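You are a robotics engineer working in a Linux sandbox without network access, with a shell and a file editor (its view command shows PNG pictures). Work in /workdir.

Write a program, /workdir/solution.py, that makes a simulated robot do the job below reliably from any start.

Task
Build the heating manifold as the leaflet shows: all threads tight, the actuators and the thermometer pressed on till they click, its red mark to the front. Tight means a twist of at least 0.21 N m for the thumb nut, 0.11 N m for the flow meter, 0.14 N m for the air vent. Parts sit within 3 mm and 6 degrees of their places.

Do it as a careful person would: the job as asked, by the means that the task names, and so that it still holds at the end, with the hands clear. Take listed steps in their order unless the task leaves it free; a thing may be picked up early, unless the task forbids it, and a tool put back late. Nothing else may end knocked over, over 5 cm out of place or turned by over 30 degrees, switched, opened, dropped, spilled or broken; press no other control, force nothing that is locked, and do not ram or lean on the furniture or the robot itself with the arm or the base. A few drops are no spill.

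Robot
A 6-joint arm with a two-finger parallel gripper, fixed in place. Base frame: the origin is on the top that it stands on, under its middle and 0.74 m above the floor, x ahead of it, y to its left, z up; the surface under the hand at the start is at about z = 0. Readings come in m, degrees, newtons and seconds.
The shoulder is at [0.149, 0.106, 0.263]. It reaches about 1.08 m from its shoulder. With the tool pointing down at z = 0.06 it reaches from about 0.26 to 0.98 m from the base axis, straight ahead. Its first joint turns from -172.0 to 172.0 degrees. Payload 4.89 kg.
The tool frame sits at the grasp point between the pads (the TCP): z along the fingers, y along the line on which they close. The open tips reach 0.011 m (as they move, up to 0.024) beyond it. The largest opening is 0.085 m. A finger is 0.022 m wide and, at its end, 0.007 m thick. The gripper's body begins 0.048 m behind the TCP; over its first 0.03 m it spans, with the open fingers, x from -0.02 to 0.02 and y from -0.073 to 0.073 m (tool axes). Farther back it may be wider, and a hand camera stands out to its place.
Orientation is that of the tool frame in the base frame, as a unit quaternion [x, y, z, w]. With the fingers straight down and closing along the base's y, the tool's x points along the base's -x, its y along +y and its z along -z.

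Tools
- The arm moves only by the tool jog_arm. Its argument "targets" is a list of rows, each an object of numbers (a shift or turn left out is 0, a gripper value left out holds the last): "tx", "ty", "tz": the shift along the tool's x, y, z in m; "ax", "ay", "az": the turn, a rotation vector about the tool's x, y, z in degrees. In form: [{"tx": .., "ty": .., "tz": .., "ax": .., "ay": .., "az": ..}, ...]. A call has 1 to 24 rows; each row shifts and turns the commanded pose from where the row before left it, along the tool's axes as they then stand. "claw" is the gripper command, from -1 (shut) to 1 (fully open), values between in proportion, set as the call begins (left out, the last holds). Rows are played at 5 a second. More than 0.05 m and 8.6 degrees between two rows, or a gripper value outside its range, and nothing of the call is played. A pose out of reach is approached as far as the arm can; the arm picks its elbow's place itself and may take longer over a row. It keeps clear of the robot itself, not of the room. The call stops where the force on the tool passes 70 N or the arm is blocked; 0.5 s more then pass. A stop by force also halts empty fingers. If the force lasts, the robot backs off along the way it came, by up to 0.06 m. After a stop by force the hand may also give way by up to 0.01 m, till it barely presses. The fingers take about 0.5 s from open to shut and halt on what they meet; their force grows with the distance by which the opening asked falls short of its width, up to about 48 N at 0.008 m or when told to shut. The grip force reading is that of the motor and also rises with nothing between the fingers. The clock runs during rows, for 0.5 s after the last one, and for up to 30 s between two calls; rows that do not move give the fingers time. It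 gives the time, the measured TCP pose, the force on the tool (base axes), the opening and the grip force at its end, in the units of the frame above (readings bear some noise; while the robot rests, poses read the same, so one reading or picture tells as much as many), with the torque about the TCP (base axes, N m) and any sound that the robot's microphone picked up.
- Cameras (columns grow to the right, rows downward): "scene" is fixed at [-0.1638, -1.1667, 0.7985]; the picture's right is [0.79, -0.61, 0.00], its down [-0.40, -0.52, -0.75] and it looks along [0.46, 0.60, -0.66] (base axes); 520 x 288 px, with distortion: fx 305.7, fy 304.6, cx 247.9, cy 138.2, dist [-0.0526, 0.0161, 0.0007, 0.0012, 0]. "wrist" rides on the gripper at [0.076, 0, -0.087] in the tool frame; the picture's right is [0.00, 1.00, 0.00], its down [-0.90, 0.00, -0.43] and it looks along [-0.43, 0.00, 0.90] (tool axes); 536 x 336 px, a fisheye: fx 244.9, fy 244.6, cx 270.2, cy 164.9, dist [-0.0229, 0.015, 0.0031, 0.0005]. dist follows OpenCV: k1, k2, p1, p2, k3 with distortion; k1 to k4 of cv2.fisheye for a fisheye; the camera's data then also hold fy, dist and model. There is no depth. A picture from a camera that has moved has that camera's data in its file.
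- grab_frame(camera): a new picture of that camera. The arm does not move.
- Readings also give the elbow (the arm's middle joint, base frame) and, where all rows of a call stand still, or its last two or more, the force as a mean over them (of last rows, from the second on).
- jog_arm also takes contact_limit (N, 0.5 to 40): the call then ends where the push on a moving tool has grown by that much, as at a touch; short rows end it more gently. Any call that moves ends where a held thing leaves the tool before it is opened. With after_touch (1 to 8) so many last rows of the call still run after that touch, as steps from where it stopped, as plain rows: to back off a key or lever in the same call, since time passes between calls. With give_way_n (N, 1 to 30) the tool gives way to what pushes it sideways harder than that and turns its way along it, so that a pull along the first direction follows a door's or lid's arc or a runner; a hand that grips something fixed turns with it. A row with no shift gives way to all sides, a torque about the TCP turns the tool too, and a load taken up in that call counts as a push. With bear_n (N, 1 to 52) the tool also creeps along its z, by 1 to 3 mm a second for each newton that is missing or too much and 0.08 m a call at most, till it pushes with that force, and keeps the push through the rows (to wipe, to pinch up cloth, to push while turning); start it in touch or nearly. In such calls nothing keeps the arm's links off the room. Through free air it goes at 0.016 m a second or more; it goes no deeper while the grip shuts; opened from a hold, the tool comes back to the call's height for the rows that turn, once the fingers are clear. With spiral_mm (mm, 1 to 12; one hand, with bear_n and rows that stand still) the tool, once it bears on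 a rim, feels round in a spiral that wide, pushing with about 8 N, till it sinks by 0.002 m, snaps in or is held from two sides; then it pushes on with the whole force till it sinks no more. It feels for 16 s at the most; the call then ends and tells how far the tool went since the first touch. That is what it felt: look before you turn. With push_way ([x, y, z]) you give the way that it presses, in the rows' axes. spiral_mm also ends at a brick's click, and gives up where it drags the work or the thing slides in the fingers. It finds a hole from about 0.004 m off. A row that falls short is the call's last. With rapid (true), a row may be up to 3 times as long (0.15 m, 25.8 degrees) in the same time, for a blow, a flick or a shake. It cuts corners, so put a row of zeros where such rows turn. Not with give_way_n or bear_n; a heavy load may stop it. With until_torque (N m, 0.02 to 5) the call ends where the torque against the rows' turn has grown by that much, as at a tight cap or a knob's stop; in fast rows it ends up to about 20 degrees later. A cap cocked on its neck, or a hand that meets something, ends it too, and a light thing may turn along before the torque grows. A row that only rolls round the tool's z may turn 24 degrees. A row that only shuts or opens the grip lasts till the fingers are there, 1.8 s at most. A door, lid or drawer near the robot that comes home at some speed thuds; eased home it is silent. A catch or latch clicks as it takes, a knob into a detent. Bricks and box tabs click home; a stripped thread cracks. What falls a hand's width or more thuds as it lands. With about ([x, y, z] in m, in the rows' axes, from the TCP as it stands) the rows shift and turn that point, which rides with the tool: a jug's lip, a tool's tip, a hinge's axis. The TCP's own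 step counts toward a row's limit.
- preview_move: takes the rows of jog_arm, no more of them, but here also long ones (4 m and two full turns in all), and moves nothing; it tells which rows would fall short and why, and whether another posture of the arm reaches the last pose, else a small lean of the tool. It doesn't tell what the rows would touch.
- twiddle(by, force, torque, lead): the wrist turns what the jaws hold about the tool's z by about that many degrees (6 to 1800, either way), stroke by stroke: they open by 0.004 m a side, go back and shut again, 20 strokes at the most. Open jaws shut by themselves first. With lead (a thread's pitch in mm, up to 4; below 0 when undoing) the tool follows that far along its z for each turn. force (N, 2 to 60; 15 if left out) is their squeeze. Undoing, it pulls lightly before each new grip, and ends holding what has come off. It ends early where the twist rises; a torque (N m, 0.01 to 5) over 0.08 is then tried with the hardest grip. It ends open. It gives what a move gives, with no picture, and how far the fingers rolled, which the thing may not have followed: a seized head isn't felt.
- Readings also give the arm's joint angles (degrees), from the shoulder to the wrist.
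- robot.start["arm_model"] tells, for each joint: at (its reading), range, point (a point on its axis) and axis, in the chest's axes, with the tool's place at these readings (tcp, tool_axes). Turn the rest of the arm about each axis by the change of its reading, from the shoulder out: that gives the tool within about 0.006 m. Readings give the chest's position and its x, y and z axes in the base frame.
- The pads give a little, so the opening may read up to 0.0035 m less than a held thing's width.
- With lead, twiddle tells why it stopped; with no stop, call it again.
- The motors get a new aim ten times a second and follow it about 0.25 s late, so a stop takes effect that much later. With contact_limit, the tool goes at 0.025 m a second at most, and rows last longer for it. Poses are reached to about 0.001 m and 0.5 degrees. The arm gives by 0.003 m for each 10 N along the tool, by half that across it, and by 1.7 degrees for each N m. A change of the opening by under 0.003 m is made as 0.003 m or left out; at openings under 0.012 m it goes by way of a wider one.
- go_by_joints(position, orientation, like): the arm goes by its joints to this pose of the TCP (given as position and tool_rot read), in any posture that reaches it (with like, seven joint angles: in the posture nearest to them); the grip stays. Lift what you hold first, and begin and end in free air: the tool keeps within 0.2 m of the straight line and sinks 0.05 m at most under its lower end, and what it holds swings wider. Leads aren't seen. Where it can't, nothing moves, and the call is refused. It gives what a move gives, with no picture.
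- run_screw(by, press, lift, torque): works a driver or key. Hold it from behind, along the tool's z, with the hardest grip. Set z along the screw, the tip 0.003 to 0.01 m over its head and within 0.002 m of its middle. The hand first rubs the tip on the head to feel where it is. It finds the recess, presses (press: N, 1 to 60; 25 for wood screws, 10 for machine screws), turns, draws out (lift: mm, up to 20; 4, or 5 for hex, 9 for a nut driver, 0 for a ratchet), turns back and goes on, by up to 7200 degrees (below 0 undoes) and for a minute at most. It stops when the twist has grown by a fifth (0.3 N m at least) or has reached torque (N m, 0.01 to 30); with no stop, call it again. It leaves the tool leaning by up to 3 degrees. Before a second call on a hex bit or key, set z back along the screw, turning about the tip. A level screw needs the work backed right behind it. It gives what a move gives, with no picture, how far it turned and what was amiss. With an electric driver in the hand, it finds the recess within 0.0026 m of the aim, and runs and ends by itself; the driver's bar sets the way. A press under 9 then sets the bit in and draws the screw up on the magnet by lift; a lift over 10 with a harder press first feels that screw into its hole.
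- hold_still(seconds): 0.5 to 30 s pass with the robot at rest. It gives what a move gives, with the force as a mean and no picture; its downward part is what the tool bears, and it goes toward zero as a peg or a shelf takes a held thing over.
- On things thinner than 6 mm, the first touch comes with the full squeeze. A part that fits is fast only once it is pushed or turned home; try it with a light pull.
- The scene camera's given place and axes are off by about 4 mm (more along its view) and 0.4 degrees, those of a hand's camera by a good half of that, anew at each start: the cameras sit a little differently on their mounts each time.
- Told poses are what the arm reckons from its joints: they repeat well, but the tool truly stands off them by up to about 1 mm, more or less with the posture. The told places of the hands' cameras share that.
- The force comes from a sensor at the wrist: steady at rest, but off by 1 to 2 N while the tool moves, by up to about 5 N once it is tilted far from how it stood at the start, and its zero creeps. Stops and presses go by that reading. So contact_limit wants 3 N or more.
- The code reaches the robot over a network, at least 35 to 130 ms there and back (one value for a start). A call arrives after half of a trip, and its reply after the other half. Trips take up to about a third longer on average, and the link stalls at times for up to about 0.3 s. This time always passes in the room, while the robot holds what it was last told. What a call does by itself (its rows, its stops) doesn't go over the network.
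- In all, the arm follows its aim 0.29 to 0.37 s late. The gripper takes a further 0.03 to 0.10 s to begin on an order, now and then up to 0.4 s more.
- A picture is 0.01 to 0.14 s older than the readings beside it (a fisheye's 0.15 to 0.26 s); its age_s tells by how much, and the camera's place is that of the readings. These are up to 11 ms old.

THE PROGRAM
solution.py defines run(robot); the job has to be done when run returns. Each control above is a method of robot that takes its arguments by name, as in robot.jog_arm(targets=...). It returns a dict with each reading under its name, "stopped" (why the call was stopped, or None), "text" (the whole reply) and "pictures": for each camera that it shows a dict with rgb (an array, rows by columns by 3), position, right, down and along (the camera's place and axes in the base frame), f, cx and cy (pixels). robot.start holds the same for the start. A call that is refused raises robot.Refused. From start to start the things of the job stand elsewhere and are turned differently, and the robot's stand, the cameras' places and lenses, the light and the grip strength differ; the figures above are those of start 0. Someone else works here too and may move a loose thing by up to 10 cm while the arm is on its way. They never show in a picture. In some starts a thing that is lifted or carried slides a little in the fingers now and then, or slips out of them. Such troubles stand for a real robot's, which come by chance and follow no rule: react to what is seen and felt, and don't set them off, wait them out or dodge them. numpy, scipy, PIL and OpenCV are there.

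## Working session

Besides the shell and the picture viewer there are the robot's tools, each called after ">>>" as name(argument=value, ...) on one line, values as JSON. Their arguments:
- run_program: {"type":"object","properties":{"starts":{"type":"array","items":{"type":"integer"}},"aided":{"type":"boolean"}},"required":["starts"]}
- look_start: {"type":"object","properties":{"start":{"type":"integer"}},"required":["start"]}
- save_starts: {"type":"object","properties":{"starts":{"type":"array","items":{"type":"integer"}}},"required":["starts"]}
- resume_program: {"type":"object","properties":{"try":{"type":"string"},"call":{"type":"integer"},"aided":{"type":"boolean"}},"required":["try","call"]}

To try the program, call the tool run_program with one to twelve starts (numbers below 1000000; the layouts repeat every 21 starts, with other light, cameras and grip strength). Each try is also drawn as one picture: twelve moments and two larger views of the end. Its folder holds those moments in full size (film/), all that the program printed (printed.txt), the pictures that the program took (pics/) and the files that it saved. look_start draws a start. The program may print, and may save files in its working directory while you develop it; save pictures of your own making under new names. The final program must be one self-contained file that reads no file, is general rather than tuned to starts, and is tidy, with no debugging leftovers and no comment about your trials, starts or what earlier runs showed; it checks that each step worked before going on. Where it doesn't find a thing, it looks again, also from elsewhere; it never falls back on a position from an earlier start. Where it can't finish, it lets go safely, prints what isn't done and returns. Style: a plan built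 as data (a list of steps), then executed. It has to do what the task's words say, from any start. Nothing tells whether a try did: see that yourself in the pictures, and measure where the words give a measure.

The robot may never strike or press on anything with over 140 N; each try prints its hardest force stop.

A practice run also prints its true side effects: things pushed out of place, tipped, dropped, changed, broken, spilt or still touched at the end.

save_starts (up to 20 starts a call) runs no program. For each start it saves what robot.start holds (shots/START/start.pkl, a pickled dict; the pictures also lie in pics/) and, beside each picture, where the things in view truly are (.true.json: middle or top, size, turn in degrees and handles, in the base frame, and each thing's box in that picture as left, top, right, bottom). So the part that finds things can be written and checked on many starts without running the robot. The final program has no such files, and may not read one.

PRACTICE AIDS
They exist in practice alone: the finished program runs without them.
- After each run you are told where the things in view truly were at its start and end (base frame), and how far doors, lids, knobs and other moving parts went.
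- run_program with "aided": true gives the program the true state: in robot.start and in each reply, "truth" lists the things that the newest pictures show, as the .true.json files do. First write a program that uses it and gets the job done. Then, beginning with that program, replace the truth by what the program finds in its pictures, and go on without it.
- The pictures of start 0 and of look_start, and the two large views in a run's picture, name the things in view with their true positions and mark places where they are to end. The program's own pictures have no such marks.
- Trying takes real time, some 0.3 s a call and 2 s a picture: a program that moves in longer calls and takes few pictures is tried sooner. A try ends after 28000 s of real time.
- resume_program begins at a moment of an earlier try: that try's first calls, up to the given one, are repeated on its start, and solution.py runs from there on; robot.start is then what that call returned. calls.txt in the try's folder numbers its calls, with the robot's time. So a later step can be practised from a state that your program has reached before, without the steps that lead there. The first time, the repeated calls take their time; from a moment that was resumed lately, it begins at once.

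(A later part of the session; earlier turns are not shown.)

```bash
cd /workdir && cat src/35_bench.py src/40_arm.py
```

```text
# ---------------------------------------------------------------- what lies where

SURE, LIKELY = 0.7, 0.55


class Thing:
    def __init__(self, kind, T):
        self.kind, self.T, self.fitted = kind, T, False

    @property
    def middle(self):
        return apply(self.T, self.kind.middle)

    @property
    def tilt(self):
        return angle_between(self.T[:3, 2], Z)


def both_ways(kind, places):
    return places + [place @ flat(0, 0, 0, 180) for place in places if kind.symmetry == 360]


def find_plate(views):
    """The plate's pose on the table, or None."""
    chart = Chart(views, [unexplained(view, ROBOT_STAND) for view in views], np.eye(4), ((-300, 1100), (-1100, 1100)), 25, 8)
    best = (0.5, None)
    for place in both_ways(PLATE, chart.best(chart.shapes(PLATE), 6, 80, 80)):
        T = shifted(place, -Z * chart.height)
        sighting = Sighting(views, PLATE, T, Crowd(ROBOT_STAND))
        T = sighting.fit(sighting.align(T, 16)[1], (10, 10, 0, 0, 0, 3), (7, 5, 2.5))
        best = max(best, (sighting.score(T), T), key=lambda pair: pair[0])
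    return best[1]


class Bench:
    """The kit, and the parts that have been found on and around it."""

    def __init__(self, kit):
        self.kit = kit
        self.plate = Thing(PLATE, kit)
        self.things = []

    def crowd(self, without=(), floor=True):
        solids = ROBOT_STAND + placed([LEAFLET, RACK] + CRADLES + [TABLE, BOARD] * floor, self.kit)
        for thing in [self.plate] + self.things:
            if thing not in without:
                solids = solids + placed(thing.kind.solids, thing.T)
        return Crowd(solids)

    def ground(self, points):
        """The height of what lies under each point."""
        local, height = apply(inverse(self.kit), points), np.zeros(len(points))
        for block in (BOARD, PLATE.solids[0], RACK):
            height[np.all((local[:, :2] > block.low[:2]) & (local[:, :2] < block.high[:2]), axis=1)] = block.high[2]
        return height

    def resting(self, kind, T):
        """T, raised or lowered till the part stands on the table, in the rack or in its cradle."""
        x, y = apply(inverse(self.kit), T[:3, 3])[:2]
        if T[2, 2] > 0.99 and kind.in_rack and RACK.distance(np.array([x, y, 20])) < 0:
            return shifted(T, Z * (kind.in_rack - T[2, 3]))
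        if T[2, 2] > 0.99 and kind in BARS and any(c.low[1] < y < c.high[1] for c in CRADLES):
            return shifted(T, Z * (CRADLE_TOP - T[2, 3]))
        points = apply(T, kind.skin)
        return shifted(T, Z * np.max(self.ground(points) - points[:, 2]))

    def _laid(self, kind, R, eye, point):
        """The part turned by R and resting with its middle on a line of sight."""
        for _ in range(2):
            T = self.resting(kind, pose(point - R @ kind.middle, R))
            point = eye + (point - eye) * (apply(T, kind.middle)[2] - eye[2]) / (point[2] - eye[2])
        return pose(point - R @ kind.middle, R)

    def _oddness(self, kind, T, others):
        """How much speaks against a part resting at T, other than upright."""
        points, tilt = apply(T, kind.skin), angle_between(T[:3, 2], Z)
        if min(tilt, 180 - tilt if kind.reversible else 180) < (3 if kind.long else 12):
            return 0.15
        heights, out = points[:, 2] - self.ground(points), points - apply(T, kind.middle)
        feet = out[heights < heights.min() + 2] @ unit(T[:3, 2] * (1, 1, 0))
        propped = np.ptp(self.ground(points + 5 * unit(out))) > 0 or others.clearance(points, 3) < 3
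        steady = propped or tilt > 170 or feet.min() < 3 and feet.max() > -3
        return 0.01 * np.clip(abs(heights.min()) - 3, 0, 6) + (0 if steady else 0.1)

    def identify(self, views, kind, place, others, any_way):
        """The best score and pose for a part whose middle shows near place: upright, turned as place is, or any way."""
        sighting = Sighting(views, kind, place @ pose(-kind.middle), others)
        if not sighting.views:
            return 0.0, place
        eye, point, R, spin = sighting.views[0].eye, place[:3, 3], place[:3, :3], 5 * kind.long
        match, T = sighting.align(self._laid(kind, swing(R[:, 2], Z) @ R, eye, point), 16)
        if match < (0.25 if any_way else 0.5):
            return 0.0, T
        T = sighting.fit(self.resting(kind, T), (6, 6, 0, 0, 0, spin), (5, 3))
        level = sighting.fit(self.resting(kind, T), (3, 3, 0, 0, 0, spin), (2.5,))
        found = [(sighting.score(level) + 0.02, level)]
        if any_way and (found[0][0] > 0.48 or not kind.long):
            if kind.long:
                turns = [level[:3, :3] @ turn(v) for v in (Y * 6, -Y * 6, X * 15, -X * 15, X * 90, -X * 90)]
            else:
                turns = [turn(Z * a) @ turn(Y * tilt) for tilt in range(20, 91 if kind.reversible else 181, 23)
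                         for a in spread(0, 360, 30 / max(math.sin(math.radians(tilt)), 0.05))]
            point = (point + apply(level, kind.middle)) / 2
            rough = sorted((sighting.align(self._laid(kind, R, eye, point), 10) for R in turns), key=lambda pair: -pair[0])
            for T in [level, place @ pose(-kind.middle)] + [T for match, T in rough[:3 if kind.long else 6] if match > 0.45]:
                T = sighting.fit(T, (3, 3, 1.5, 6, 6, 6), (5, 3, 2))
                T = sighting.fit(T, (3, 3, 1.5, 6, 6, 6), (3, 2))
                found.append((sighting.score(T) - self._oddness(kind, T, others), T))
        score, T = max(found, key=lambda pair: pair[0])
        return score, T @ pose(2 * kind.middle, turn(Y * 180)) if kind.reversible and T[2, 2] < 0 else T

    def refresh(self, thing, views):
        """Fits a loose part anew. False if the views don't show it there."""
        others, place = self.crowd(without=[thing], floor=False), thing.T @ pose(thing.kind.middle)
        places = both_ways(thing.kind, [place]) if thing.kind.long else [place]
        score, T = max((self.identify(views, thing.kind, p, others, True) for p in places), key=lambda pair: pair[0])
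        thing.score = score
        if score > LIKELY:
            thing.T = T
        return score > LIKELY

    def search(self, views, wanted, extent=((-425, 357), (-605, 625))):
        """Adds the parts that the views show, up to the wanted number of each kind."""
        def missing(kind):
            return wanted[kind] - sum(thing.kind is kind for thing in self.things)

        small = [kind for kind in wanted if not kind.long]
        for kinds, any_way, enough in ((BARS, True, LIKELY), ((STRAP,), True, LIKELY), (small, False, SURE), (small, True, LIKELY)):
            kinds = [kind for kind in kinds if kind in wanted and missing(kind) > 0]
            if not kinds:
                continue
            others, found = self.crowd(floor=False), []
            weights = [unexplained(view, others.solids, view.looks_on(TABLE, self.kit)) for view in views]
            charts = [Chart(views, weights, self.kit, extent, z, 4) for z in ((70,) if kinds[0] in BARS else (20, 45))]
            for kind in kinds:
                if kind.long:
                    places = both_ways(kind, charts[0].best(charts[0].shapes(kind), missing(kind) + 2, kind.radius))
                else:
                    count = sum(missing(other) for other in kinds if other.paint == kind.paint) + (2 if any_way else 14)
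                    places = charts[0].best(np.vstack([chart.spots(kind.paint) for chart in charts]), count)
                found += [self.identify(views, kind, place, others, any_way) + (kind,) for place in places]
            for score, T, kind in sorted(found, key=lambda entry: -entry[0]):
                if score > enough and missing(kind) > 0 and self._has_room(kind, T):
                    self.things.append(Thing(kind, T))
                    self.things[-1].score = score

    def _has_room(self, kind, T):
        """Whether a part at T would be clear of those already known."""
        core = apply(T, kind.middle + 0.6 * (kind.skin - kind.middle))
        return all(Crowd(placed(thing.kind.solids, thing.T)).clearance(core, 1) > 0 for thing in self.things)
# ---------------------------------------------------------------- the arm

SHOULDER = np.array([60.0, 0.0, 263.0])
SIDE_STEP, WRIST_STEP, HAND_LENGTH = 134.0, 100.0, 242.0
SPAN = (168.0, 806.0)
MAX_ROLL = 160.0


class Posture:
    """How the arm stands when its TCP is at p and the fingers point along way."""

    def __init__(self, p, way):
        wrist = p - HAND_LENGTH * way - SHOULDER
        first = math.atan2(wrist[1], wrist[0]) - math.asin(min(1.0, SIDE_STEP / math.hypot(wrist[0], wrist[1])))
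        out, left = np.array([math.cos(first), math.sin(first), 0]), np.array([-math.sin(first), math.cos(first), 0])
        step = unit(np.array([-way[2] * left[1], way[2] * left[0], way[0] * left[1] - way[1] * left[0]]))
        joint = wrist - WRIST_STEP * step
        self.zero_roll = -step
        self.links = SHOULDER + np.array([wrist, (wrist + joint) / 2, joint, joint - left * SIDE_STEP / 2, joint - left * SIDE_STEP])
        clear_of_pole = math.degrees(first) > -104 - 0.025 * max(0, wrist @ out - 300)
        self.possible = clear_of_pole and joint @ out > 60 and SPAN[0] < math.hypot(joint @ out, joint[2]) < SPAN[1]


def roll_of(T):
    """The last joint's angle at a tool pose."""
    zero = Posture(T[:3, 3], T[:3, 2]).zero_roll
    return math.degrees(math.atan2(-zero @ T[:3, 1], zero @ T[:3, 0]))


def rolled(p, way, roll):
    """The tool pose at p that points along way with the last joint at roll."""
    x = turn(way * roll) @ Posture(p, way).zero_roll
    return pose(p, np.array([x, np.cross(way, x), way]).T)


def in_reach(T):
    return Posture(T[:3, 3], T[:3, 2]).possible


def reachable(T):
    return in_reach(T) and abs(roll_of(T)) <= MAX_ROLL


def glide(A, B, step=46.0, bend=8.0):
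    """Poses from A to B on a straight line; the last joint turns the way that keeps it in its range."""
    first, last = roll_of(A), roll_of(B)
    tilt = turn_of(swing(A[:3, 2], B[:3, 2]))
    count = max(1, math.ceil(np.linalg.norm(B[:3, 3] - A[:3, 3]) / step))
    while True:
        poses = [rolled(A[:3, 3] + s * (B[:3, 3] - A[:3, 3]), turn(s * tilt) @ A[:3, 2], first + s * (last - first))
                 for s in np.linspace(0, 1, count + 1)]
        most = max(np.linalg.norm(turn_of(a[:3, :3].T @ b[:3, :3])) for a, b in zip(poses, poses[1:]))
        if most <= bend:
            return poses[1:]
        count = math.ceil(count * most / bend)


def rows_through(start, poses):
    steps = [inverse(a) @ b for a, b in zip([start] + poses, poses)]
    return [dict(zip(("tx", "ty", "tz", "ax", "ay", "az"), np.round(np.r_[step[:3, 3] / 1000, turn_of(step[:3, :3])], 7).tolist()))
            for step in steps]


class Setback(Exception):
    """Something did not go as planned; the step may be tried anew."""


class Arm:
    """The robot's controls in mm and degrees, with the commanded pose kept track of."""

    def __init__(self, robot):
        self.robot = robot
        self.mount = np.eye(4)
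        self.sounds = ""
        self._note(robot.start)
        self.aim = self.T

    def _note(self, reply):
        self.reply = reply
        self.T = pose(np.array(reply["position"]) * 1000, Rotation.from_quat(reply["tool_rot"]).as_matrix())
        self.opening, self.squeeze = reply["opening"] * 1000, reply["grip_force"]
        self.force = np.array(reply.get("mean force", reply["force"]), float)
        self.sounds += str(reply.get("heard", ""))
        return reply

    def twiddle(self, **arguments):
        reply = self._note(self.robot.twiddle(**arguments))
        self.aim = self.T
        return reply

    def can_follow(self, poses):
        some = [poses[k] for k in np.unique(np.linspace(0, len(poses) - 1, 24).round().astype(int))]
        return "fall short" not in self.robot.preview_move(targets=rows_through(self.aim, some))["text"]

    def jog(self, poses, opening=None, **options):
        """Plays a row for each pose. Returns why it stopped early, or None."""
        if opening is not None:
            options["claw"] = float(np.clip(opening / 42.5 - 1, -1, 1))
        for first in range(0, len(poses), 24):
            some = poses[first:first + 24]
            reply = self._note(self.robot.jog_arm(targets=rows_through(self.aim, some), **options))
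            stopped = reply["stopped"] or ("out of reach" if "out of reach" in reply["text"] else None)
            self.aim = self.T if stopped or "bear_n" in options else some[-1]
            if stopped:
                return stopped

    def follow(self, poses, opening=None, rest=1):
        stopped = self.jog(poses + [poses[-1]] * rest, opening)
        if stopped:
            raise Setback("the arm stopped: " + stopped)

    def settle(self, T):
        """Goes the short way to T, and once more if that leaves the tool a little off."""
        self.follow(glide(self.aim, T, step=15))
        off = inverse(self.T) @ T
        if np.linalg.norm(off[:3, 3]) > 0.9 or np.linalg.norm(turn_of(off[:3, :3])) > 0.6:
            self.aim = self.T
            self.follow(glide(self.aim, T))

    def creep(self, shift, limit):
        """Moves by shift, ever more slowly, till a touch of limit newtons. Tells whether there was one."""
        length = np.linalg.norm(shift)
        left = [x for x in np.r_[np.arange(0, 12, 2.0), np.arange(12, length, 5.0)][::-1] if x < length - 0.5]
        return bool(self.jog([shifted(self.aim, shift * (1 - x / length)) for x in left + [0]], contact_limit=limit))

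    def roll_to(self, roll):
        """Turns the last joint alone."""
        by = roll - roll_of(self.aim)
        self.follow([self.aim @ flat(0, 0, 0, by * s) for s in np.linspace(0, 1, math.ceil(abs(by) / 23.5) + 2)[1:]])

    def claw(self, opening):
        self.jog([self.aim] * 2, opening)

    def look(self):
        return View(self.robot.grab_frame(camera="wrist")["pictures"]["wrist"], self.mount, self.T, self.opening)
```

```bash
cd /workdir && cat src/50_planning.py dev/t8.py
```

```text
# ---------------------------------------------------------------- planning moves and grasps

CAMERA, SIGHT = np.array([76.0, 0, -87]), unit(np.array([-0.36, 0, 0.93]))
STAND_OFF = 45.0
Grip = namedtuple("Grip", "tool width lean cost")
Grasp = namedtuple("Grasp", "tool opening grip")


@functools.lru_cache(None)
def hand_points(opening):
    solids = hand_solids(opening)
    fingers = [solid for solid in solids if solid.high[2] > -30]
    return skin_of(fingers, 5), skin_of([solid for solid in solids if solid not in fingers], 14)


class Body:
    """The hand at some opening with the wrist behind it, and the points of what it holds."""

    def __init__(self, opening, load=None):
        self.fingers, self.rest = hand_points(round(opening))
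        self.load = load

    def lowest(self, T):
        return min(apply(T, points)[:, 2].min() for points in (self.fingers, self.rest, self.load) if points is not None)

    def clearance(self, T, crowd, enough):
        groups = [(apply(T, self.fingers), 0), (apply(T, self.rest), 2), (Posture(T[:3, 3], T[:3, 2]).links, 60)]
        for points, margin in groups + ([] if self.load is None else [(apply(T, self.load), 0)]):
            enough = crowd.clearance(points, enough + margin) - margin
        return enough


def raised(T, height):
    """T lifted to a height, and moved toward or away from the robot as far as its reach demands."""
    T = shifted(T, Z * max(0, height - T[2, 3]))
    out = unit((T[:3, 3] - SHOULDER) * (1, 1, 0))
    for by in sorted(range(-200, 101, 10), key=abs):
        if in_reach(shifted(T, out * by)):
            return shifted(T, out * by)
    return T


def routes(start, goal, body, crowd, hub, margin=15.0):
    """Clear ways from start to goal, the lowest first: up, across and down, if need be by way of the hub."""
    def clear(a, b, need):
        return all(in_reach(T) and body.clearance(T, crowd, need + 0.1) > need for T in glide(a, b, 18, 12)[::-1])

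    leaving, arriving = (min(body.clearance(T, crowd, margin + 1) - 1, margin) for T in (start, goal))
    if np.linalg.norm((goal - start)[:2, 3]) < 40 and clear(start, goal, min(leaving, arriving)):
        yield glide(start, goal)
    least = max(T[2, 3] - body.lowest(T) for T in (start, goal)) + 70
    for by_hub, height in itertools.product((False, True), least + np.array([0, 25, 50, 75, 100, 130, 170, 220])):
        tops = [raised(start, height), raised(goal, height)]
        if by_hub:
            tops.insert(1, rolled(hub + Z * height, -Z, (roll_of(start) + roll_of(goal)) / 2))
        if (all(body.clearance(T, crowd, margin + 0.1) > margin for T in tops) and all(clear(a, b, margin) for a, b in zip(tops, tops[1:]))
                and clear(start, tops[0], min(leaving, 2)) and clear(tops[-1], goal, min(arriving, 2))):
            corners = [start] + tops + [goal]
            legs = [glide(a, b) + [b] for a, b in zip(corners, corners[1:]) if not np.allclose(a, b, atol=0.01)]
            yield sum(legs, [])[:-1] or [goal]


def vantages(point, distance, bearing, crowd):
    """Clear tool poses that have the camera look at a point, best first; bearing is the side the camera should be on."""
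    out, found = unit((point - SHOULDER) * (1, 1, 0)), []
    for lean, side, off in itertools.product((0, 15, -15, 30, -30, 45), (0, 25), range(-180, 180, 30)):
        R = swing(-Z, turn(np.cross(out, Z) * lean + out * side) @ -Z) @ turn(Z * (bearing + off)) @ np.diag([1.0, -1, -1])
        T = pose(point - R @ (CAMERA + distance * SIGHT), R)
        if reachable(T):
            found.append((abs(lean) + side + 0.4 * abs(off) + angle_between(R @ SIGHT, -Z), T))
    return (T for _, T in sorted(found, key=lambda pair: pair[0]) if Body(60).clearance(T, crowd, 21) > 20)


@functools.lru_cache(None)
def grips_of(kind):
    """The ways to hold a part: tool poses in its frame, leaning from its axis about the line that the fingers close on."""
    width, low, high = kind.hold
    grips = []
    for lean, rise, side in itertools.product((0, 10, 20, 30, 40, 50, 60, 75, 90, 105, 120, 135, 150, 180), (0, 2.5, 5), (-1, 1)):
        sin, cos = math.sin(math.radians(lean)), math.cos(math.radians(lean))
        way, up = np.array([sin, 0, -cos]), np.array([cos, 0, sin])
        from_corner = 11 if kind.long else np.clip(0.4 * (high - low) / max(sin, 0.01), 4, 11)
        unheld = rise + from_corner * sin
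        if lean <= 60:
            tip = Z * (low + unheld) + (11 - from_corner) * up + X * 10 * sin * kind.long
        elif lean >= 120:
            tip = Z * (high - unheld) - (11 - from_corner) * up
        else:
            tip, unheld = Z * (low + high) / 2 + way * (6 - rise), 0
        if high - low - unheld >= 3 and (lean <= 40 or not kind.long):
            tool = pose(tip - way * tip_reach(width), np.array([np.cross(side * Y, way), side * Y, way]).T)
            grips.append(Grip(tool, width, lean, lean + 4 * rise + (15 if side > 0 and lean else 0)))
    if kind.reversible:
        for side in (-1, 1):
            tool = pose(kind.middle - X * (2 + tip_reach(high)), np.array([-side * Y, side * Z, X]).T * (-1, 1, 1))
            grips.append(Grip(tool, high, 90, 120))
    return grips


def spins(step):
    return [flat(0, 0, 0, angle) for angle in range(0, 360, step or 15)]


def plan_grasp(thing, bench, now, cost_of_use):
    """The best way to take a part; cost_of_use(grip) tells what it costs to go on with that hold (None: it can't be used)."""
    around, everything = bench.crowd(without=[thing]), bench.crowd()
    options, uses, best = [], {}, (np.inf, None)
    for (k, grip), spin in itertools.product(enumerate(grips_of(thing.kind)), spins(180 * thing.kind.long)):
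        T = thing.T @ spin @ grip.tool
        if T[2, 2] < -0.45:
            key = len(options) if thing.kind.symmetry else k
            options.append((grip.cost + 0.4 * angle_between(T[:3, 2], -Z), T, grip._replace(tool=spin @ grip.tool), key))
    for cost, T, grip, key in sorted(options, key=lambda option: option[0]):
        if cost >= best[0]:
            break
        approach = [T @ pose(-Z * back) for back in (0, 12, 28, STAND_OFF)]
        if uses.get(key, 0) is None or not all(reachable(P) for P in (T, approach[-1], shifted(T, Z * 20))):
            continue
        cost += 0.02 * abs(roll_of(T) - roll_of(now))
        room = Body(grip.width).clearance(T, around, 8) if cost < best[0] else 0
        for gap in (7, 4) if room > 1.5 else ():
            space = min(Body(grip.width + 2 * gap).clearance(P, everything, 6) for P in approach)
            if space > 1.5 and Body(grip.width).clearance(shifted(T, Z * 20), around, 2) > 1.5:
                if key not in uses:
                    uses[key] = cost_of_use(grip)
                if uses[key] is not None:
                    total = cost + uses[key] + 3 * (7 - gap) + 4 * max(0, min(gap, 5) - space)
                    best = min(best, (total, Grasp(T, grip.width + 2 * gap, grip)), key=lambda pair: pair[0])
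                break
    return best[1]


def plan_placing(kind, in_hand, width, places, lift, crowd, roll):
    """The cost and the tool pose for bringing a held part straight down from lift to the best of some places, or (None, None)."""
    options, best = [], (np.inf, None)
    for place in places:
        T = place @ inverse(in_hand)
        if T[2, 2] < -0.45 and reachable(T) and reachable(shifted(T, Z * lift)):
            options.append((0.03 * abs(roll_of(T) - roll), T))
    for cost, T in sorted(options, key=lambda option: option[0]):
        if cost >= best[0]:
            break
        space = 6
        for height in np.linspace(0, lift, math.ceil(lift / 15) + 1):
            if space > 1.5:
                space = Body(width + 8).clearance(shifted(T, Z * height), crowd, space)
        if space > 1.5:
            best = min(best, (cost + 3 * (6 - space), T), key=lambda pair: pair[0])
    return best if best[1] is not None else (None, None)
from t1 import *
def surveyed(n):
    f=f'/tmp/bench{n}.pkl'; KIND={k.name:k for k in WANT}
    if not os.path.exists(f):
        s=load(n);K,M=cal[n]; b=Bench(K); b.search([mkview(r,M) for r in s[1:10]],WANT)
        for r in s[10:]:
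            c=np.array(near(r,truths(s))['centre'])*1000; th=min([x for x in b.things if x.kind.name==r['name']],key=lambda x:np.linalg.norm(x.middle-c)); b.refresh(th,[mkview(r,M)])
        pickle.dump((K,[(t.kind.name,t.T) for t in b.things]),open(f,'wb'))
    K,L=pickle.load(open(f,'rb')); b=Bench(K); b.things=[Thing(KIND[k],T) for k,T in L]; return b
for n in map(int,sys.argv[1:]):
    b=surveyed(n); now=rolled(apply(b.kit,(0,0,250)),-Z,0); out=[]; t0=time.time(); tr=0
    for st in PLAN:
        host=b.plate if st.host is PLATE else [t for t in b.things if t.kind is st.host][0]
        c=[t for t in b.things if t.kind is st.kind and not t.fitted]
        if not c: out.append('MISSING'); continue
        th=c[0]; seat=host.T@st.seat; cr=b.crowd(without=[th]); places=[shifted(seat,Z*st.halt)@sp for sp in spins(st.kind.symmetry)]
        use=lambda g:plan_placing(st.kind,inverse(g.tool),g.width,places,st.entry+18,cr,0)[0] if g.lean<=60 else None
        g=plan_grasp(th,b,now,use)
        if g is None: out.append('%s NONE t%.0f %s'%(st.kind.name[:6],th.tilt,np.round(apply(inverse(b.kit),th.middle))))
        else:
            H=inverse(g.grip.tool); c2,T=plan_placing(st.kind,H,g.grip.width,places,st.entry+18,cr,roll_of(g.tool)); t1=time.time()
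            r1=next(routes(now,g.tool@pose(-Z*45),Body(g.opening),b.crowd(),apply(b.kit,(-40,0,0))),None)
            hov=shifted(T,Z*(st.entry+18-st.halt)); r2=next(routes(shifted(g.tool,Z*20),hov,Body(g.grip.width,apply(H,st.kind.skin[::3])),cr,apply(b.kit,(-40,0,0))),None); now=T; tr+=time.time()-t1
            if g.grip.cost>0 or g.opening-g.grip.width<14 or not r1 or not r2: out.append('%s t%.0f l%d c%d/%.0f o%d r%s,%s'%(st.kind.name[:6],th.tilt,g.grip.lean,g.grip.cost,c2,g.opening-g.grip.width,r1 and len(r1),r2 and len(r2)))
        th.T=seat; th.fitted=True
    print(n,'%.0f/%.0f s'%(time.time()-t0,tr),' | '.join(out))
```

```bash
cd /workdir && cat dev/t1.py dev/data.py dev/lib.py dev/t2.py dev/sheet.py; ls runs; ls start0/pics
```

```text
from data import *
WANT={FLOW_BAR:1,RETURN_BAR:1,STRAP:2,NUT:2,METER:3,LOCK_RING:3,VENT:1,THERMOMETER:1,ADAPTER:3,ACTUATOR:3}
def report(b,T,only_bad=True):
    out=[]
    for th in b.things:
        c=[t for t in T if t['name']==th.kind.name]; mid=th.middle
        if th.kind in(FLOW_BAR,RETURN_BAR): mid=apply(th.T,(10,0,17))
        t=min(c,key=lambda t:np.linalg.norm(np.array(t['centre'])*1000-mid)) if c else None
        d=np.linalg.norm(np.array(t['centre'])*1000-mid) if t else 99
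        out.append('%s %.2f %s'%(th.kind.name[:6] if th.kind is not FLOW_BAR else 'fbar',getattr(th,'score',0),('d%.0f'%d+(' t%.0f/%.0f'%(th.tilt,t['tilt']) if th.tilt>2 or t['tilt']>2 else '')) if d<25 else str(np.round(apply(inverse(b.kit),mid)).astype(int))+' t%.0f'%th.tilt))
    return out
if __name__=='__main__':
  for n in map(int,sys.argv[1:]):
    s=load(n);K,M=cal[n];T=truths(s); t0=time.time()
    P=find_plate([mkview(s[0])]); t1=time.time()
    V=[mkview(r,M) for r in s[1:10]]; b=Bench(K); b.search(V,WANT)
    print(n,"plate",None if P is None else np.round(np.r_[(inverse(K)@P)[:2,3],heading((inverse(K)@P)[:3,0])],1),"%.1f %.1f"%(t1-t0,time.time()-t1),len(b.things),[k.name for k in WANT if sum(t.kind is k for t in b.things)<WANT[k]],"min",[(k.name[:7],round(float(min([t.score for t in b.things if t.kind is k]+[1])),2)) for k in (FLOW_BAR,METER,VENT)]," | ".join(x for x in report(b,T) if not(x[-2:] in("d0","d1","d2") or " t0" in x[-3:])))
from lib import *
RUNS={int(f.split('start')[1].split('/')[0]):f for f in sorted(glob.glob('/workdir/runs/01[01]_*/shots.pkl'))}
def load(n): return pickle.load(open(RUNS[n],'rb'))
def truths(s):
    out={}
    for r in s:
        for t in r['truth']:
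            c=np.array(t['centre'])*1000
            if not any(k[0]==t['name'] and np.linalg.norm(np.array(k[1])-c)<6 for k in out): out[(t['name'],tuple(c))]=t
    return list(out.values())
def kit(s):
    fb=[t for t in truths(s) if t['name']=='flow bar'][0]
    yaw=round(fb['yaw']/45)*45; K=flat(0,0,0,yaw); K[:2,3]=np.array(fb['centre'][:2])*1000-K[:2,:2]@[-2,245]; return K
def near(r,T):
    v=mkview(r); aim=v.tool[:3,3]+v.tool[:3,2]*100
    return min([t for t in T if t['name']==r['name']],key=lambda t:np.linalg.norm(np.array(t['centre'])*1000-aim))
def plane(v,K,z,x0,x1,y0,y1,sc=1.5,step=50,title=''):
    U,W=np.meshgrid(np.arange(x0,x1,1/sc),np.arange(y1,y0,-1/sc))
    m=v.project(apply(K,np.dstack([U,W,0*U+z]))).astype(np.float32)
    im=cv2.remap(v.rgb[...,::-1],m,None,cv2.INTER_CUBIC); g=im.copy()
    for u in range(int(np.ceil(x0/step))*step,int(x1),step):
        x=int((u-x0)*sc); cv2.line(g,(x,0),(x,9999),(0,255,0),1); cv2.putText(g,str(u),(x+2,im.shape[0]-4),0,0.4,(255,0,255),1); cv2.putText(im,str(u),(x+2,im.shape[0]-4),0,0.4,(255,0,255),1)
    for u in range(int(np.ceil(y0/step))*step,int(y1),step):
        y=int((y1-u)*sc); cv2.line(g,(0,y),(9999,y),(0,255,0),1); cv2.putText(g,str(u),(2,y-2),0,0.4,(255,0,255),1); cv2.putText(im,str(u),(2,y-2),0,0.4,(255,0,255),1)
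    return cv2.addWeighted(im,0.75,g,0.25,0)
cal=pickle.load(open('/workdir/dev/cal.pkl','rb'))
import glob,pickle,sys,time,os
for _f in sorted(glob.glob('/workdir/src/*.py')): exec(compile(open(_f).read(),_f,'exec'))
from sheet import sheet
def shots(run): return pickle.load(open(sorted(glob.glob(f'/workdir/runs/{run}*/shots.pkl'))[0],'rb'))
def mkview(r,mount=None):
    st=r.get('state'); pic=r['pictures']['wrist']
    if st: return View(pic,mount,pose(np.array(st['position'])*1000,Rotation.from_quat(st['tool_rot']).as_matrix()),st['opening']*1000)
    v=View(pic); cam=pose((76,0,-87),np.array([[0,1,0],[-.9019,0,-.432],[-.432,0,.9019]]).T)
    return View(pic,mount,v.told@inverse(cam),85)
def draw(view,items,sc=3,crop=None,cover=(),mask=False,gap=1.5,title=None,pad=15):
    im=view.rgb[...,::-1].copy()
    if mask: im[view.usable==0]=im[view.usable==0]//2+np.uint8([80,0,0])
    im=cv2.resize(im,None,fx=sc,fy=sc,interpolation=cv2.INTER_CUBIC); allp=[]
    for solids,T in items:
        o=Outline(view,solids,T,2,gap,cover); w=o.matches(np.zeros(len(o.points)),0.7)[1]; allp.append(o.pixels)
        for p,k in zip(o.pixels,w): cv2.circle(im,tuple(np.round((p+.5)*sc-.5).astype(int)),1,(0,255,0) if k>0.4 else (255,0,255),-1)
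    if crop=='auto':
        a=np.vstack(allp) if allp else []
        if len(a)==0: return np.zeros((10,10,3),np.uint8)
        lo=np.maximum(a.min(0)-pad,0).astype(int);hi=(a.max(0)+pad).astype(int); crop=(lo[1],hi[1],lo[0],hi[0])
    if crop: im=im[int(crop[0]*sc):int(crop[1]*sc),int(crop[2]*sc):int(crop[3]*sc)].copy()
    if title: cv2.putText(im,title,(3,14),0,0.5,(0,255,255),1)
    return im
def fitdims(views,model,P,free,sig=2.0,gap=1.5,cams=0.3,rounds=((5,(2.5,2,1.5)),(3,(1.5,1,1)),(2,(0.8,0.7,0.6))),mount=False,verbose=True):
    """model(P)-> solids in base frame"""
    P=dict(P);n=len(free);I=np.eye(4)
    def pts(solids,v):
        return [apply(s.at,s.edges(apply(inverse(s.at),v.eye),g)[0]) for s,g in solids]
    for reach,widths in rounds:
        S=model(P); outs=[Outline(v,S,I,reach,gap) for v in views]
        # per-parameter displacement of samples, with counts held fixed
        import builtins
        g=globals(); old=g['spread']; disp=[]
        for v,o in zip(views,outs):
            counts=[]
            def rec(a,b,gp):
                r=old(a,b,gp); counts.append(len(r)); return r
            g['spread']=rec; p0=np.vstack(pts([(s,gap) for s in S if s.drawn],v)); d=[]
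            for k in free:
                it=iter(counts)
                def rep(a,b,gp):
                    m=next(it); return a+(np.arange(m)+.5)*(b-a)/m
                g['spread']=rep; Q=dict(P);Q[k]+=1e-3
                d.append((np.vstack(pts([(s,gap) for s in model(Q) if s.drawn],v))-p0)[o.keep]/1e-3)
            disp.append(np.array(d).reshape(n,-1,3))
        g['spread']=old
        def cam(v,i,x): return v.T@nudged(I,x[n:n+6])@nudged(I,np.r_[x[n+6+3*i:n+9+3*i],0,0,0])
        def misses(x):
            return [np.sum((v.project(o.points+np.tensordot(x[:n],d,1),cam(v,i,x))-o.pixels)*o.normals,-1) for i,(v,o,d) in enumerate(zip(views,outs,disp))]
        x=solve(outs,misses,[sig]*n+([2,2,2,.3,.3,.3] if mount else [0]*6)+[cams/5]*3*len(views),widths)
        for k,d in zip(free,x): P[k]+=d
        for i,v in enumerate(views): v.T=cam(v,i,x); v.eye=v.T[:3,3]
    if verbose: print({k:round(float(P[k]),2) for k in free})
    return P
from t1 import *
def parts(S,T):
    e=np.concatenate([[0.0]*3]+[o.matches(np.zeros(len(o.points)),0.7)[1] for o in S._outlines(T,2)]).mean()
    return '%.2f/%.2f'%(2*S.score(T)-e,e)
def both(v,k,Q,sc,pad=6):
    a=draw(v,[(k.solids,Q)],sc=sc,crop='auto',gap=2.5,pad=pad); w=copy.copy(v); w.rgb=np.uint8(np.clip(v.paints@np.array([[255,0,0],[0,0,255],[220,220,0],[150,150,150]]),0,255))
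    return np.hstack([a,draw(w,[(k.solids,Q)],sc=sc,crop='auto',gap=2.5,pad=pad)])
if __name__=='__main__':
  ims=[]
  for n in (0,1,4,18):
    s=load(n);K,M=cal[n];T=truths(s); V=[mkview(r,M) for r in s[1:10]]; b=Bench(K); o=b.crowd(floor=False); out=[]
    for k,P in [(METER,K@flat(x,-195,19)) for x in(-120,0)]+[(VENT,K@flat(60,-195,19))]:
        S=Sighting(V,k,P,o); Q=S.fit(P,(3,3,0,0,0,3*k.long),(4,2.5)); out.append('%s %s'%(k.name[:6],parts(S,Q)))
        if k is METER: ims+=[both(v,k,Q,3.5) for v in S.views]
    print(n,out)
  sheet(ims,4,'../v/s0.png')
import pickle,cv2,numpy as np,sys
def sheet(ims,cols,path):
    h=max(i.shape[0] for i in ims);w=max(i.shape[1] for i in ims)
    ims=[np.pad(i,((0,h-i.shape[0]),(0,w-i.shape[1]),(0,0))) for i in ims]
    while len(ims)%cols: ims.append(np.zeros_like(ims[0]))
    cv2.imwrite(path,np.vstack([np.hstack(ims[r:r+cols]) for r in range(0,len(ims),cols)]))
002_start1
003_start0
004_start0
005_start0
006_start0
007_start0
008_start0
009_start0
010_start1
010_start4
010_start5
010_start9
011_start0
011_start11
011_start13
011_start15
011_start17
011_start18
011_start19
011_start2
011_start3
011_start5
011_start6
011_start7
012_start13
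013_start0
013_start2
000_scene.json
000_scene.png
000_wrist.json
000_wrist.png
```

```bash
cd /workdir && cat dev/base.py dev/e6.py dev/e7.py dev/e8.py dev/e5.py
```

```text
import numpy as np, cv2, pickle, math
from scipy.spatial.transform import Rotation as Rot
def Rz(d): return Rot.from_euler('z',d,degrees=True).as_matrix()
def Ry(d): return Rot.from_euler('y',d,degrees=True).as_matrix()
def Rx(d): return Rot.from_euler('x',d,degrees=True).as_matrix()
DOWN=np.diag([-1.,1,-1])
def down(yaw): return Rz(yaw)@DOWN
CAMP=np.array([0.076,0,-0.087])*1000
def tip(w): return 11.5+math.sqrt(57.5**2-(w/2-5.5)**2)-44
SKIP=('clock','position','tool_rot','force','moment','opening','grip_force','joint angles','elbow','joints allow','chest','mean force')
class Arm:
    def __init__(s,robot):
        s.r=robot; s.note(robot.start); s.shots=[]; s.sync()
    def sync(s): s.cp,s.cR=s.p.copy(),s.R.copy()
    def note(s,r,tag=None):
        s.last=r; s.p=np.array(r['position'])*1000; s.R=Rot.from_quat(r['tool_rot']).as_matrix()
        if tag: print(tag,np.round(s.p,1),'yaw %.0f'%np.degrees(np.arctan2(-s.R[1,0],-s.R[0,0])),'F',r.get('mean force',r['force']),'M',r['moment'],'w %.1f'%(r['opening']*1000),r['grip_force'],'t',r['clock'],'|',' ; '.join(l for l in r['text'].split('\n') if not l.startswith(SKIP)).replace('the force on the tool changed by as much as was asked; the commanded pose now lies on the row\'s line, as far along as the tool got','touch'))
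        return r
    def rows(s,p0,R0,p,R,step=45,turn=8.):
        rv=Rot.from_matrix(R0.T@R).as_rotvec(degrees=True)
        n=max(1,int(math.ceil(max(np.linalg.norm(p-p0)/step,np.linalg.norm(rv)/turn))))
        out=[];Rk=R0;dR=Rot.from_rotvec(rv/n,degrees=True).as_matrix()
        for k in range(n):
            t=Rk.T@(p-p0)/n/1000; out.append(dict(zip(('tx','ty','tz','ax','ay','az'),map(float,[*t,*(rv/n)])))); Rk=Rk@dR
        return out
    def go(s,p,R=None,step=45,turn=8.,tag=None,**kw):
        p=np.array(p,float); R=s.cR if R is None else R
        rows=s.rows(s.cp,s.cR,p,R,step,turn)
        s.cp,s.cR=p,R
        for i in range(0,len(rows),24):
            r=s.r.jog_arm(targets=rows[i:i+24],**kw); s.note(r,tag or (r['stopped'] and 'STOP'))
            if r['stopped']: s.cp=s.p.copy(); break
        return r
    def fine(s,p,R=None):
        R=s.cR if R is None else R
        s.go(p,R); s.note(s.r.jog_arm(targets=[{}]))
        if np.linalg.norm(s.p-p)>0.8 or Rot.from_matrix(s.R.T@R).magnitude()>0.005: s.sync(); s.go(p,R)
    def up(s,z,**kw): return s.go([s.cp[0],s.cp[1],z],**kw)
    def touch(s,z,lim=4,tag='touch'): return s.up(z,contact_limit=lim,tag=tag)
    def claw(s,w,n=3,tag=None):
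        return s.note(s.r.jog_arm(targets=[{}]*n,claw=max(-1,w/42.5-1)),tag)
    def call(s,name,tag,**kw):
        r=s.note(getattr(s.r,name)(**kw),tag); s.sync(); return r
    def snap(s,name='',cam='wrist'):
        r=s.r.grab_frame(camera=cam); r['name']=name; r['state']={k:v for k,v in s.last.items() if k not in('pictures','truth')}; s.shots.append(r); return r
    def save(s): pickle.dump(s.shots,open('shots.pkl','wb'))
    def pick(s,x,y,ztip,w,yaw,name,zs=160,extra=16,squeeze=0):
        s.go([x,y,zs],down(yaw),claw=(w+extra)/42.5-1); s.fine([x,y,ztip+tip(w)+40],down(yaw)); s.snap(name+' pre')
        s.touch(ztip+tip(w),5,'down'); s.claw(squeeze,tag='grip '+name); s.up(zs,tag='lift'); s.snap(name+' held')
    def over(s,x,y,z,yaw,name,zs=160):
        s.go([x,y,zs],down(yaw)); s.fine([x,y,z],down(yaw)); s.note(s.last,'over'); s.snap(name+' over')
    def leave(s,w,name,zs=160):
        s.claw(w,tag='open'); s.snap(name+' left'); s.up(zs); s.sync()
def tell(r,*names):
    for t in r['truth']:
        if t['name'] in names: print('   TRUE',t['name'],t['centre'],t['yaw'],t['tilt'],t['foot_top_z'])
def run(robot):
    a=Arm(robot)
    a.go([275,-445,200],down(-110)); a.fine([275,-445,135.8],down(-110))
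    a.call('twiddle','vent',by=360,force=15,torque=0.2,lead=2); a.snap('vent 2'); a.up(200)
    n='thermometer'
    a.pick(440,-715,31,40,-90,n,zs=190); a.over(365,-445,93+18+12+tip(40),-90,n,zs=190); a.touch(85+tip(40),4); a.snap('thermo on')
    for f in (10,20,30,45): a.call('jog_arm','bear',targets=[{}]*5,bear_n=f)
    a.snap('thermo in'); a.leave(56,n,190)
    n='adapter ring'
    a.pick(190,-779,13.5,43,-90,n,zs=190,squeeze=39); a.over(275,-595,97+tip(43),-90,n,zs=190); a.touch(70+tip(43),4); tell(a.snap('adapter on'),n); a.leave(56,n,200)
    n='valve actuator'
    a.go([230,-850,160],down(-90)); a.pick(214,-907,38,43,-90,n,zs=130); a.go([250,-780,200]); a.over(275,-595,97+26+tip(43),-90,n,zs=200); a.touch(90+tip(43),4); tell(a.snap('act on'),n)
    for f in (10,20,30,45): a.call('jog_arm','bear',targets=[{}]*5,bear_n=f)
    tell(a.snap('act in'),n); a.up(a.cp[2]+2,tag='pull');a.up(a.cp[2]+1,tag='pull'); a.leave(58,n,200); tell(a.snap('act'),n,'adapter ring')
    a.go([365,-595,200],down(-130),claw=-0.25); a.fine([365,-595,127.6],down(-130))
    for t in (0.17,0.22,0.28,0.35,0.45):
        a.call('twiddle','meter %.2f'%t,by=60,force=15,torque=t,lead=2); print([x['yaw'] for x in a.snap('t')['truth'] if x['centre'][2]>0.1 and x['name']=='flow meter'])
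    a.up(200)
    n='lock ring'
    a.pick(193,-552,18,30,0,n,zs=190,squeeze=26); a.over(365,-595,152+tip(30),-90,n,zs=190); a.touch(75+tip(30),4); tell(a.snap('lock on'),n); a.leave(42,n,200); tell(a.snap('lock'),n)
    a.save()
import pickle,time
def run(robot):
    a=Arm(robot); shots=[]; t0=time.time()
    def snap(name):
        r=robot.grab_frame(camera='wrist'); r['name']=name; r['state']={k:v for k,v in a.reply.items() if k not in('pictures','truth')}; shots.append(r); return r
    fb=[t for t in robot.start['truth'] if t['name']=='flow bar'][0]
    yaw=round(fb['yaw']/45)*45; K=flat(0,0,0,yaw); K[:2,3]=np.array(fb['centre'][:2])*1000-K[:2,:2]@[-2,245]
    def down(x,y,z,yw): return K@pose((x,y,z),turn(Z*yw)@np.diag([-1.,1,-1]))
    def go(T,rest=2): a.follow(glide(a.aim,T),rest=rest)
    go(rolled(np.array([*(a.T[:2,3]*0.85),max(340,a.T[2,3])]),-Z,roll_of(a.T)),0)
    go(rolled(np.array([450.,-300,480]),-Z,0)); snap('high')
    truth={}
    def note(r):
        for t in r['truth']: truth[(t['name'],tuple(np.round(np.array(t['centre'])*100/1.0).astype(int)))]=t
    note(robot.start)
    for x,y,z in ((40,500,250),(-30,290,250),(-60,60,250),(-110,-190,230),(60,-190,230)):
        T=down(x,y,z,-90); assert reachable(T),(x,y); go(T); note(snap('survey'))
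    go(rolled(apply(K,(0,0,150)),-Z,-135))
    for roll in (-135,-45,45,135):
        if roll>-135: a.roll_to(roll); a.follow([a.aim],rest=0)
        snap('calib')
    seen=[]
    todo=[t for t in truth.values() if t['name'] not in('flow meter',)]
    todo.sort(key=lambda t:-apply(inverse(K),np.array(t['centre'])*1000)[1])
    for t in todo:
        c=np.array(t['centre'])*1000
        if any(np.linalg.norm(c-s)<10 for s in seen): continue
        seen.append(c); out=unit((c-SHOULDER)*(1,1,0))
        for lean in (0,10,-10,20,-20,30,-30,40,50):
            way=unit(-Z+out*math.tan(math.radians(lean)))
            T=rolled(c-way*(135-c[2] if c[2]<45 else 85),way,20)
            if reachable(T) and T[2,3]>95: break
        else: print('none',t); continue
        if all(reachable(P) for P in glide(a.aim,T)):
            a.follow(glide(a.aim,T),opening=55,rest=2); snap(t['name'])
        else: print('no path',t)
    go(rolled(np.array([450.,-300,250]),-Z,0))
    print('real',time.time()-t0,'sim',a.reply['clock'])
    pickle.dump(shots,open('shots.pkl','wb'))
import pickle
def run(robot):
    a=Arm(robot); rng=np.random.default_rng(int(abs(a.T[0,3])*10)); out=[]
    a.follow(glide(a.aim,rolled(np.array([400.,-300,260]),-Z,0)))
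    def prev(Ts):
        rows=[];A=a.aim
        for T in Ts:
            step=inverse(A)@T; A=T
            rows.append(dict(zip(("tx","ty","tz","ax","ay","az"),np.r_[step[:3,3]/1000,turn_of(step[:3,:3])].tolist())))
        return robot.preview_move(targets=rows)['text']
    while len(out)<260:
        k=len(out)%3
        if k==0: p=np.array([rng.uniform(120,420),rng.uniform(-350,250),rng.uniform(30,250)])
        elif k==1: p=np.array([rng.uniform(-200,150),rng.uniform(-950,-250),rng.uniform(30,300)])
        else: p=np.array([rng.uniform(100,700),rng.uniform(-1000,-200),rng.uniform(30,300)])
        l=rng.uniform(0,62) if rng.random()<0.7 else 0; h=rng.uniform(0,6.28)
        way=turn(np.array([np.cos(h),np.sin(h),0])*l)@-Z
        T=rolled(p,way,rng.uniform(-170,170)); d=wrist_frame(p,way)[0]
        if not 140<d<816: continue
        P=glide(a.aim,T,80,20)
        if len(P)>24: continue
        try: out.append((P,prev(P)))
        except robot.Refused as e: print(e)
    pickle.dump(out,open('prev.pkl','wb'))
    sh=[]
    for p,w in (((330,-250,330),(-.6,.5,-1)),((380,0,330),(-.7,0,-1))):
        a.follow(glide(a.aim,rolled(np.array(p,float),unit(np.array(w)),160)),rest=2); r=robot.grab_frame(camera='wrist'); r['state']={k:v for k,v in a.reply.items() if k not in('pictures','truth')}; sh.append(r)
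    pickle.dump(sh,open('shots.pkl','wb'))
def run(robot):
    a=Arm(robot)
    for y,x,n in ((-275,365,'flow bar'),(-195,275,'return bar')):
        a.pick(327.5,y,48,36,0,n,zs=190); a.over(x,-520,48+6+tip(36)+25,-90,n,zs=190); a.touch(48+6+tip(36)-3,6); a.leave(50,n)
    for (x,y,yaw,zt,ys,dx) in ((382,-81,26,13.5,-635,0),):
        n='clamp strap'
        a.pick(x,y,zt,24,yaw,n); a.over(320+dx,ys,102+tip(24),0,n); a.touch(65+tip(24),5); a.leave(40,n)
    print('MARK')
    n='thumb nut'
    a.pick(487,-779,18,30,-90,n); a.over(320,-635,110+tip(30),-90,n); a.touch(80+tip(30),4); a.snap('nut on')
    a.call('twiddle','tw',by=1800,force=15,torque=0.26,lead=1.25); tell(a.snap('nut 1'),n)
    a.call('twiddle','tw',by=720,force=15,torque=0.26,lead=1.25); tell(a.snap('nut 2'),n)
    a.up(190)
    n='flow meter'
    a.pick(200,-715,40,22,-90,n,zs=190); a.over(365,-595,88+21+8+tip(22),-90,n,zs=190); a.touch(80+21+tip(22),4); tell(a.snap('meter on'),n)
    a.call('jog_arm','bear',targets=[{}]*3,bear_n=5); tell(a.snap('meter sp'),n)
    a.call('twiddle','tw',by=360,force=15,torque=0.14,lead=1.5); tell(a.snap('meter 1'),n)
    a.call('twiddle','tw',by=1080,force=15,torque=0.14,lead=1.5); tell(a.snap('meter 2'),n)
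    a.up(190)
    n='air vent'
    a.pick(380,-715,50,30,-90,n,zs=200); a.over(275,-445,88+31+8+tip(30),-90,n,zs=200); a.touch(80+31+tip(30),4); tell(a.snap('vent on'),n)
    a.call('jog_arm','bear',targets=[{}]*3,bear_n=5); a.snap('vent sp')
    a.call('twiddle','tw',by=1800,force=15,torque=0.18,lead=1.5); tell(a.snap('vent 1'),n)
    a.up(200)
    a.save()
```

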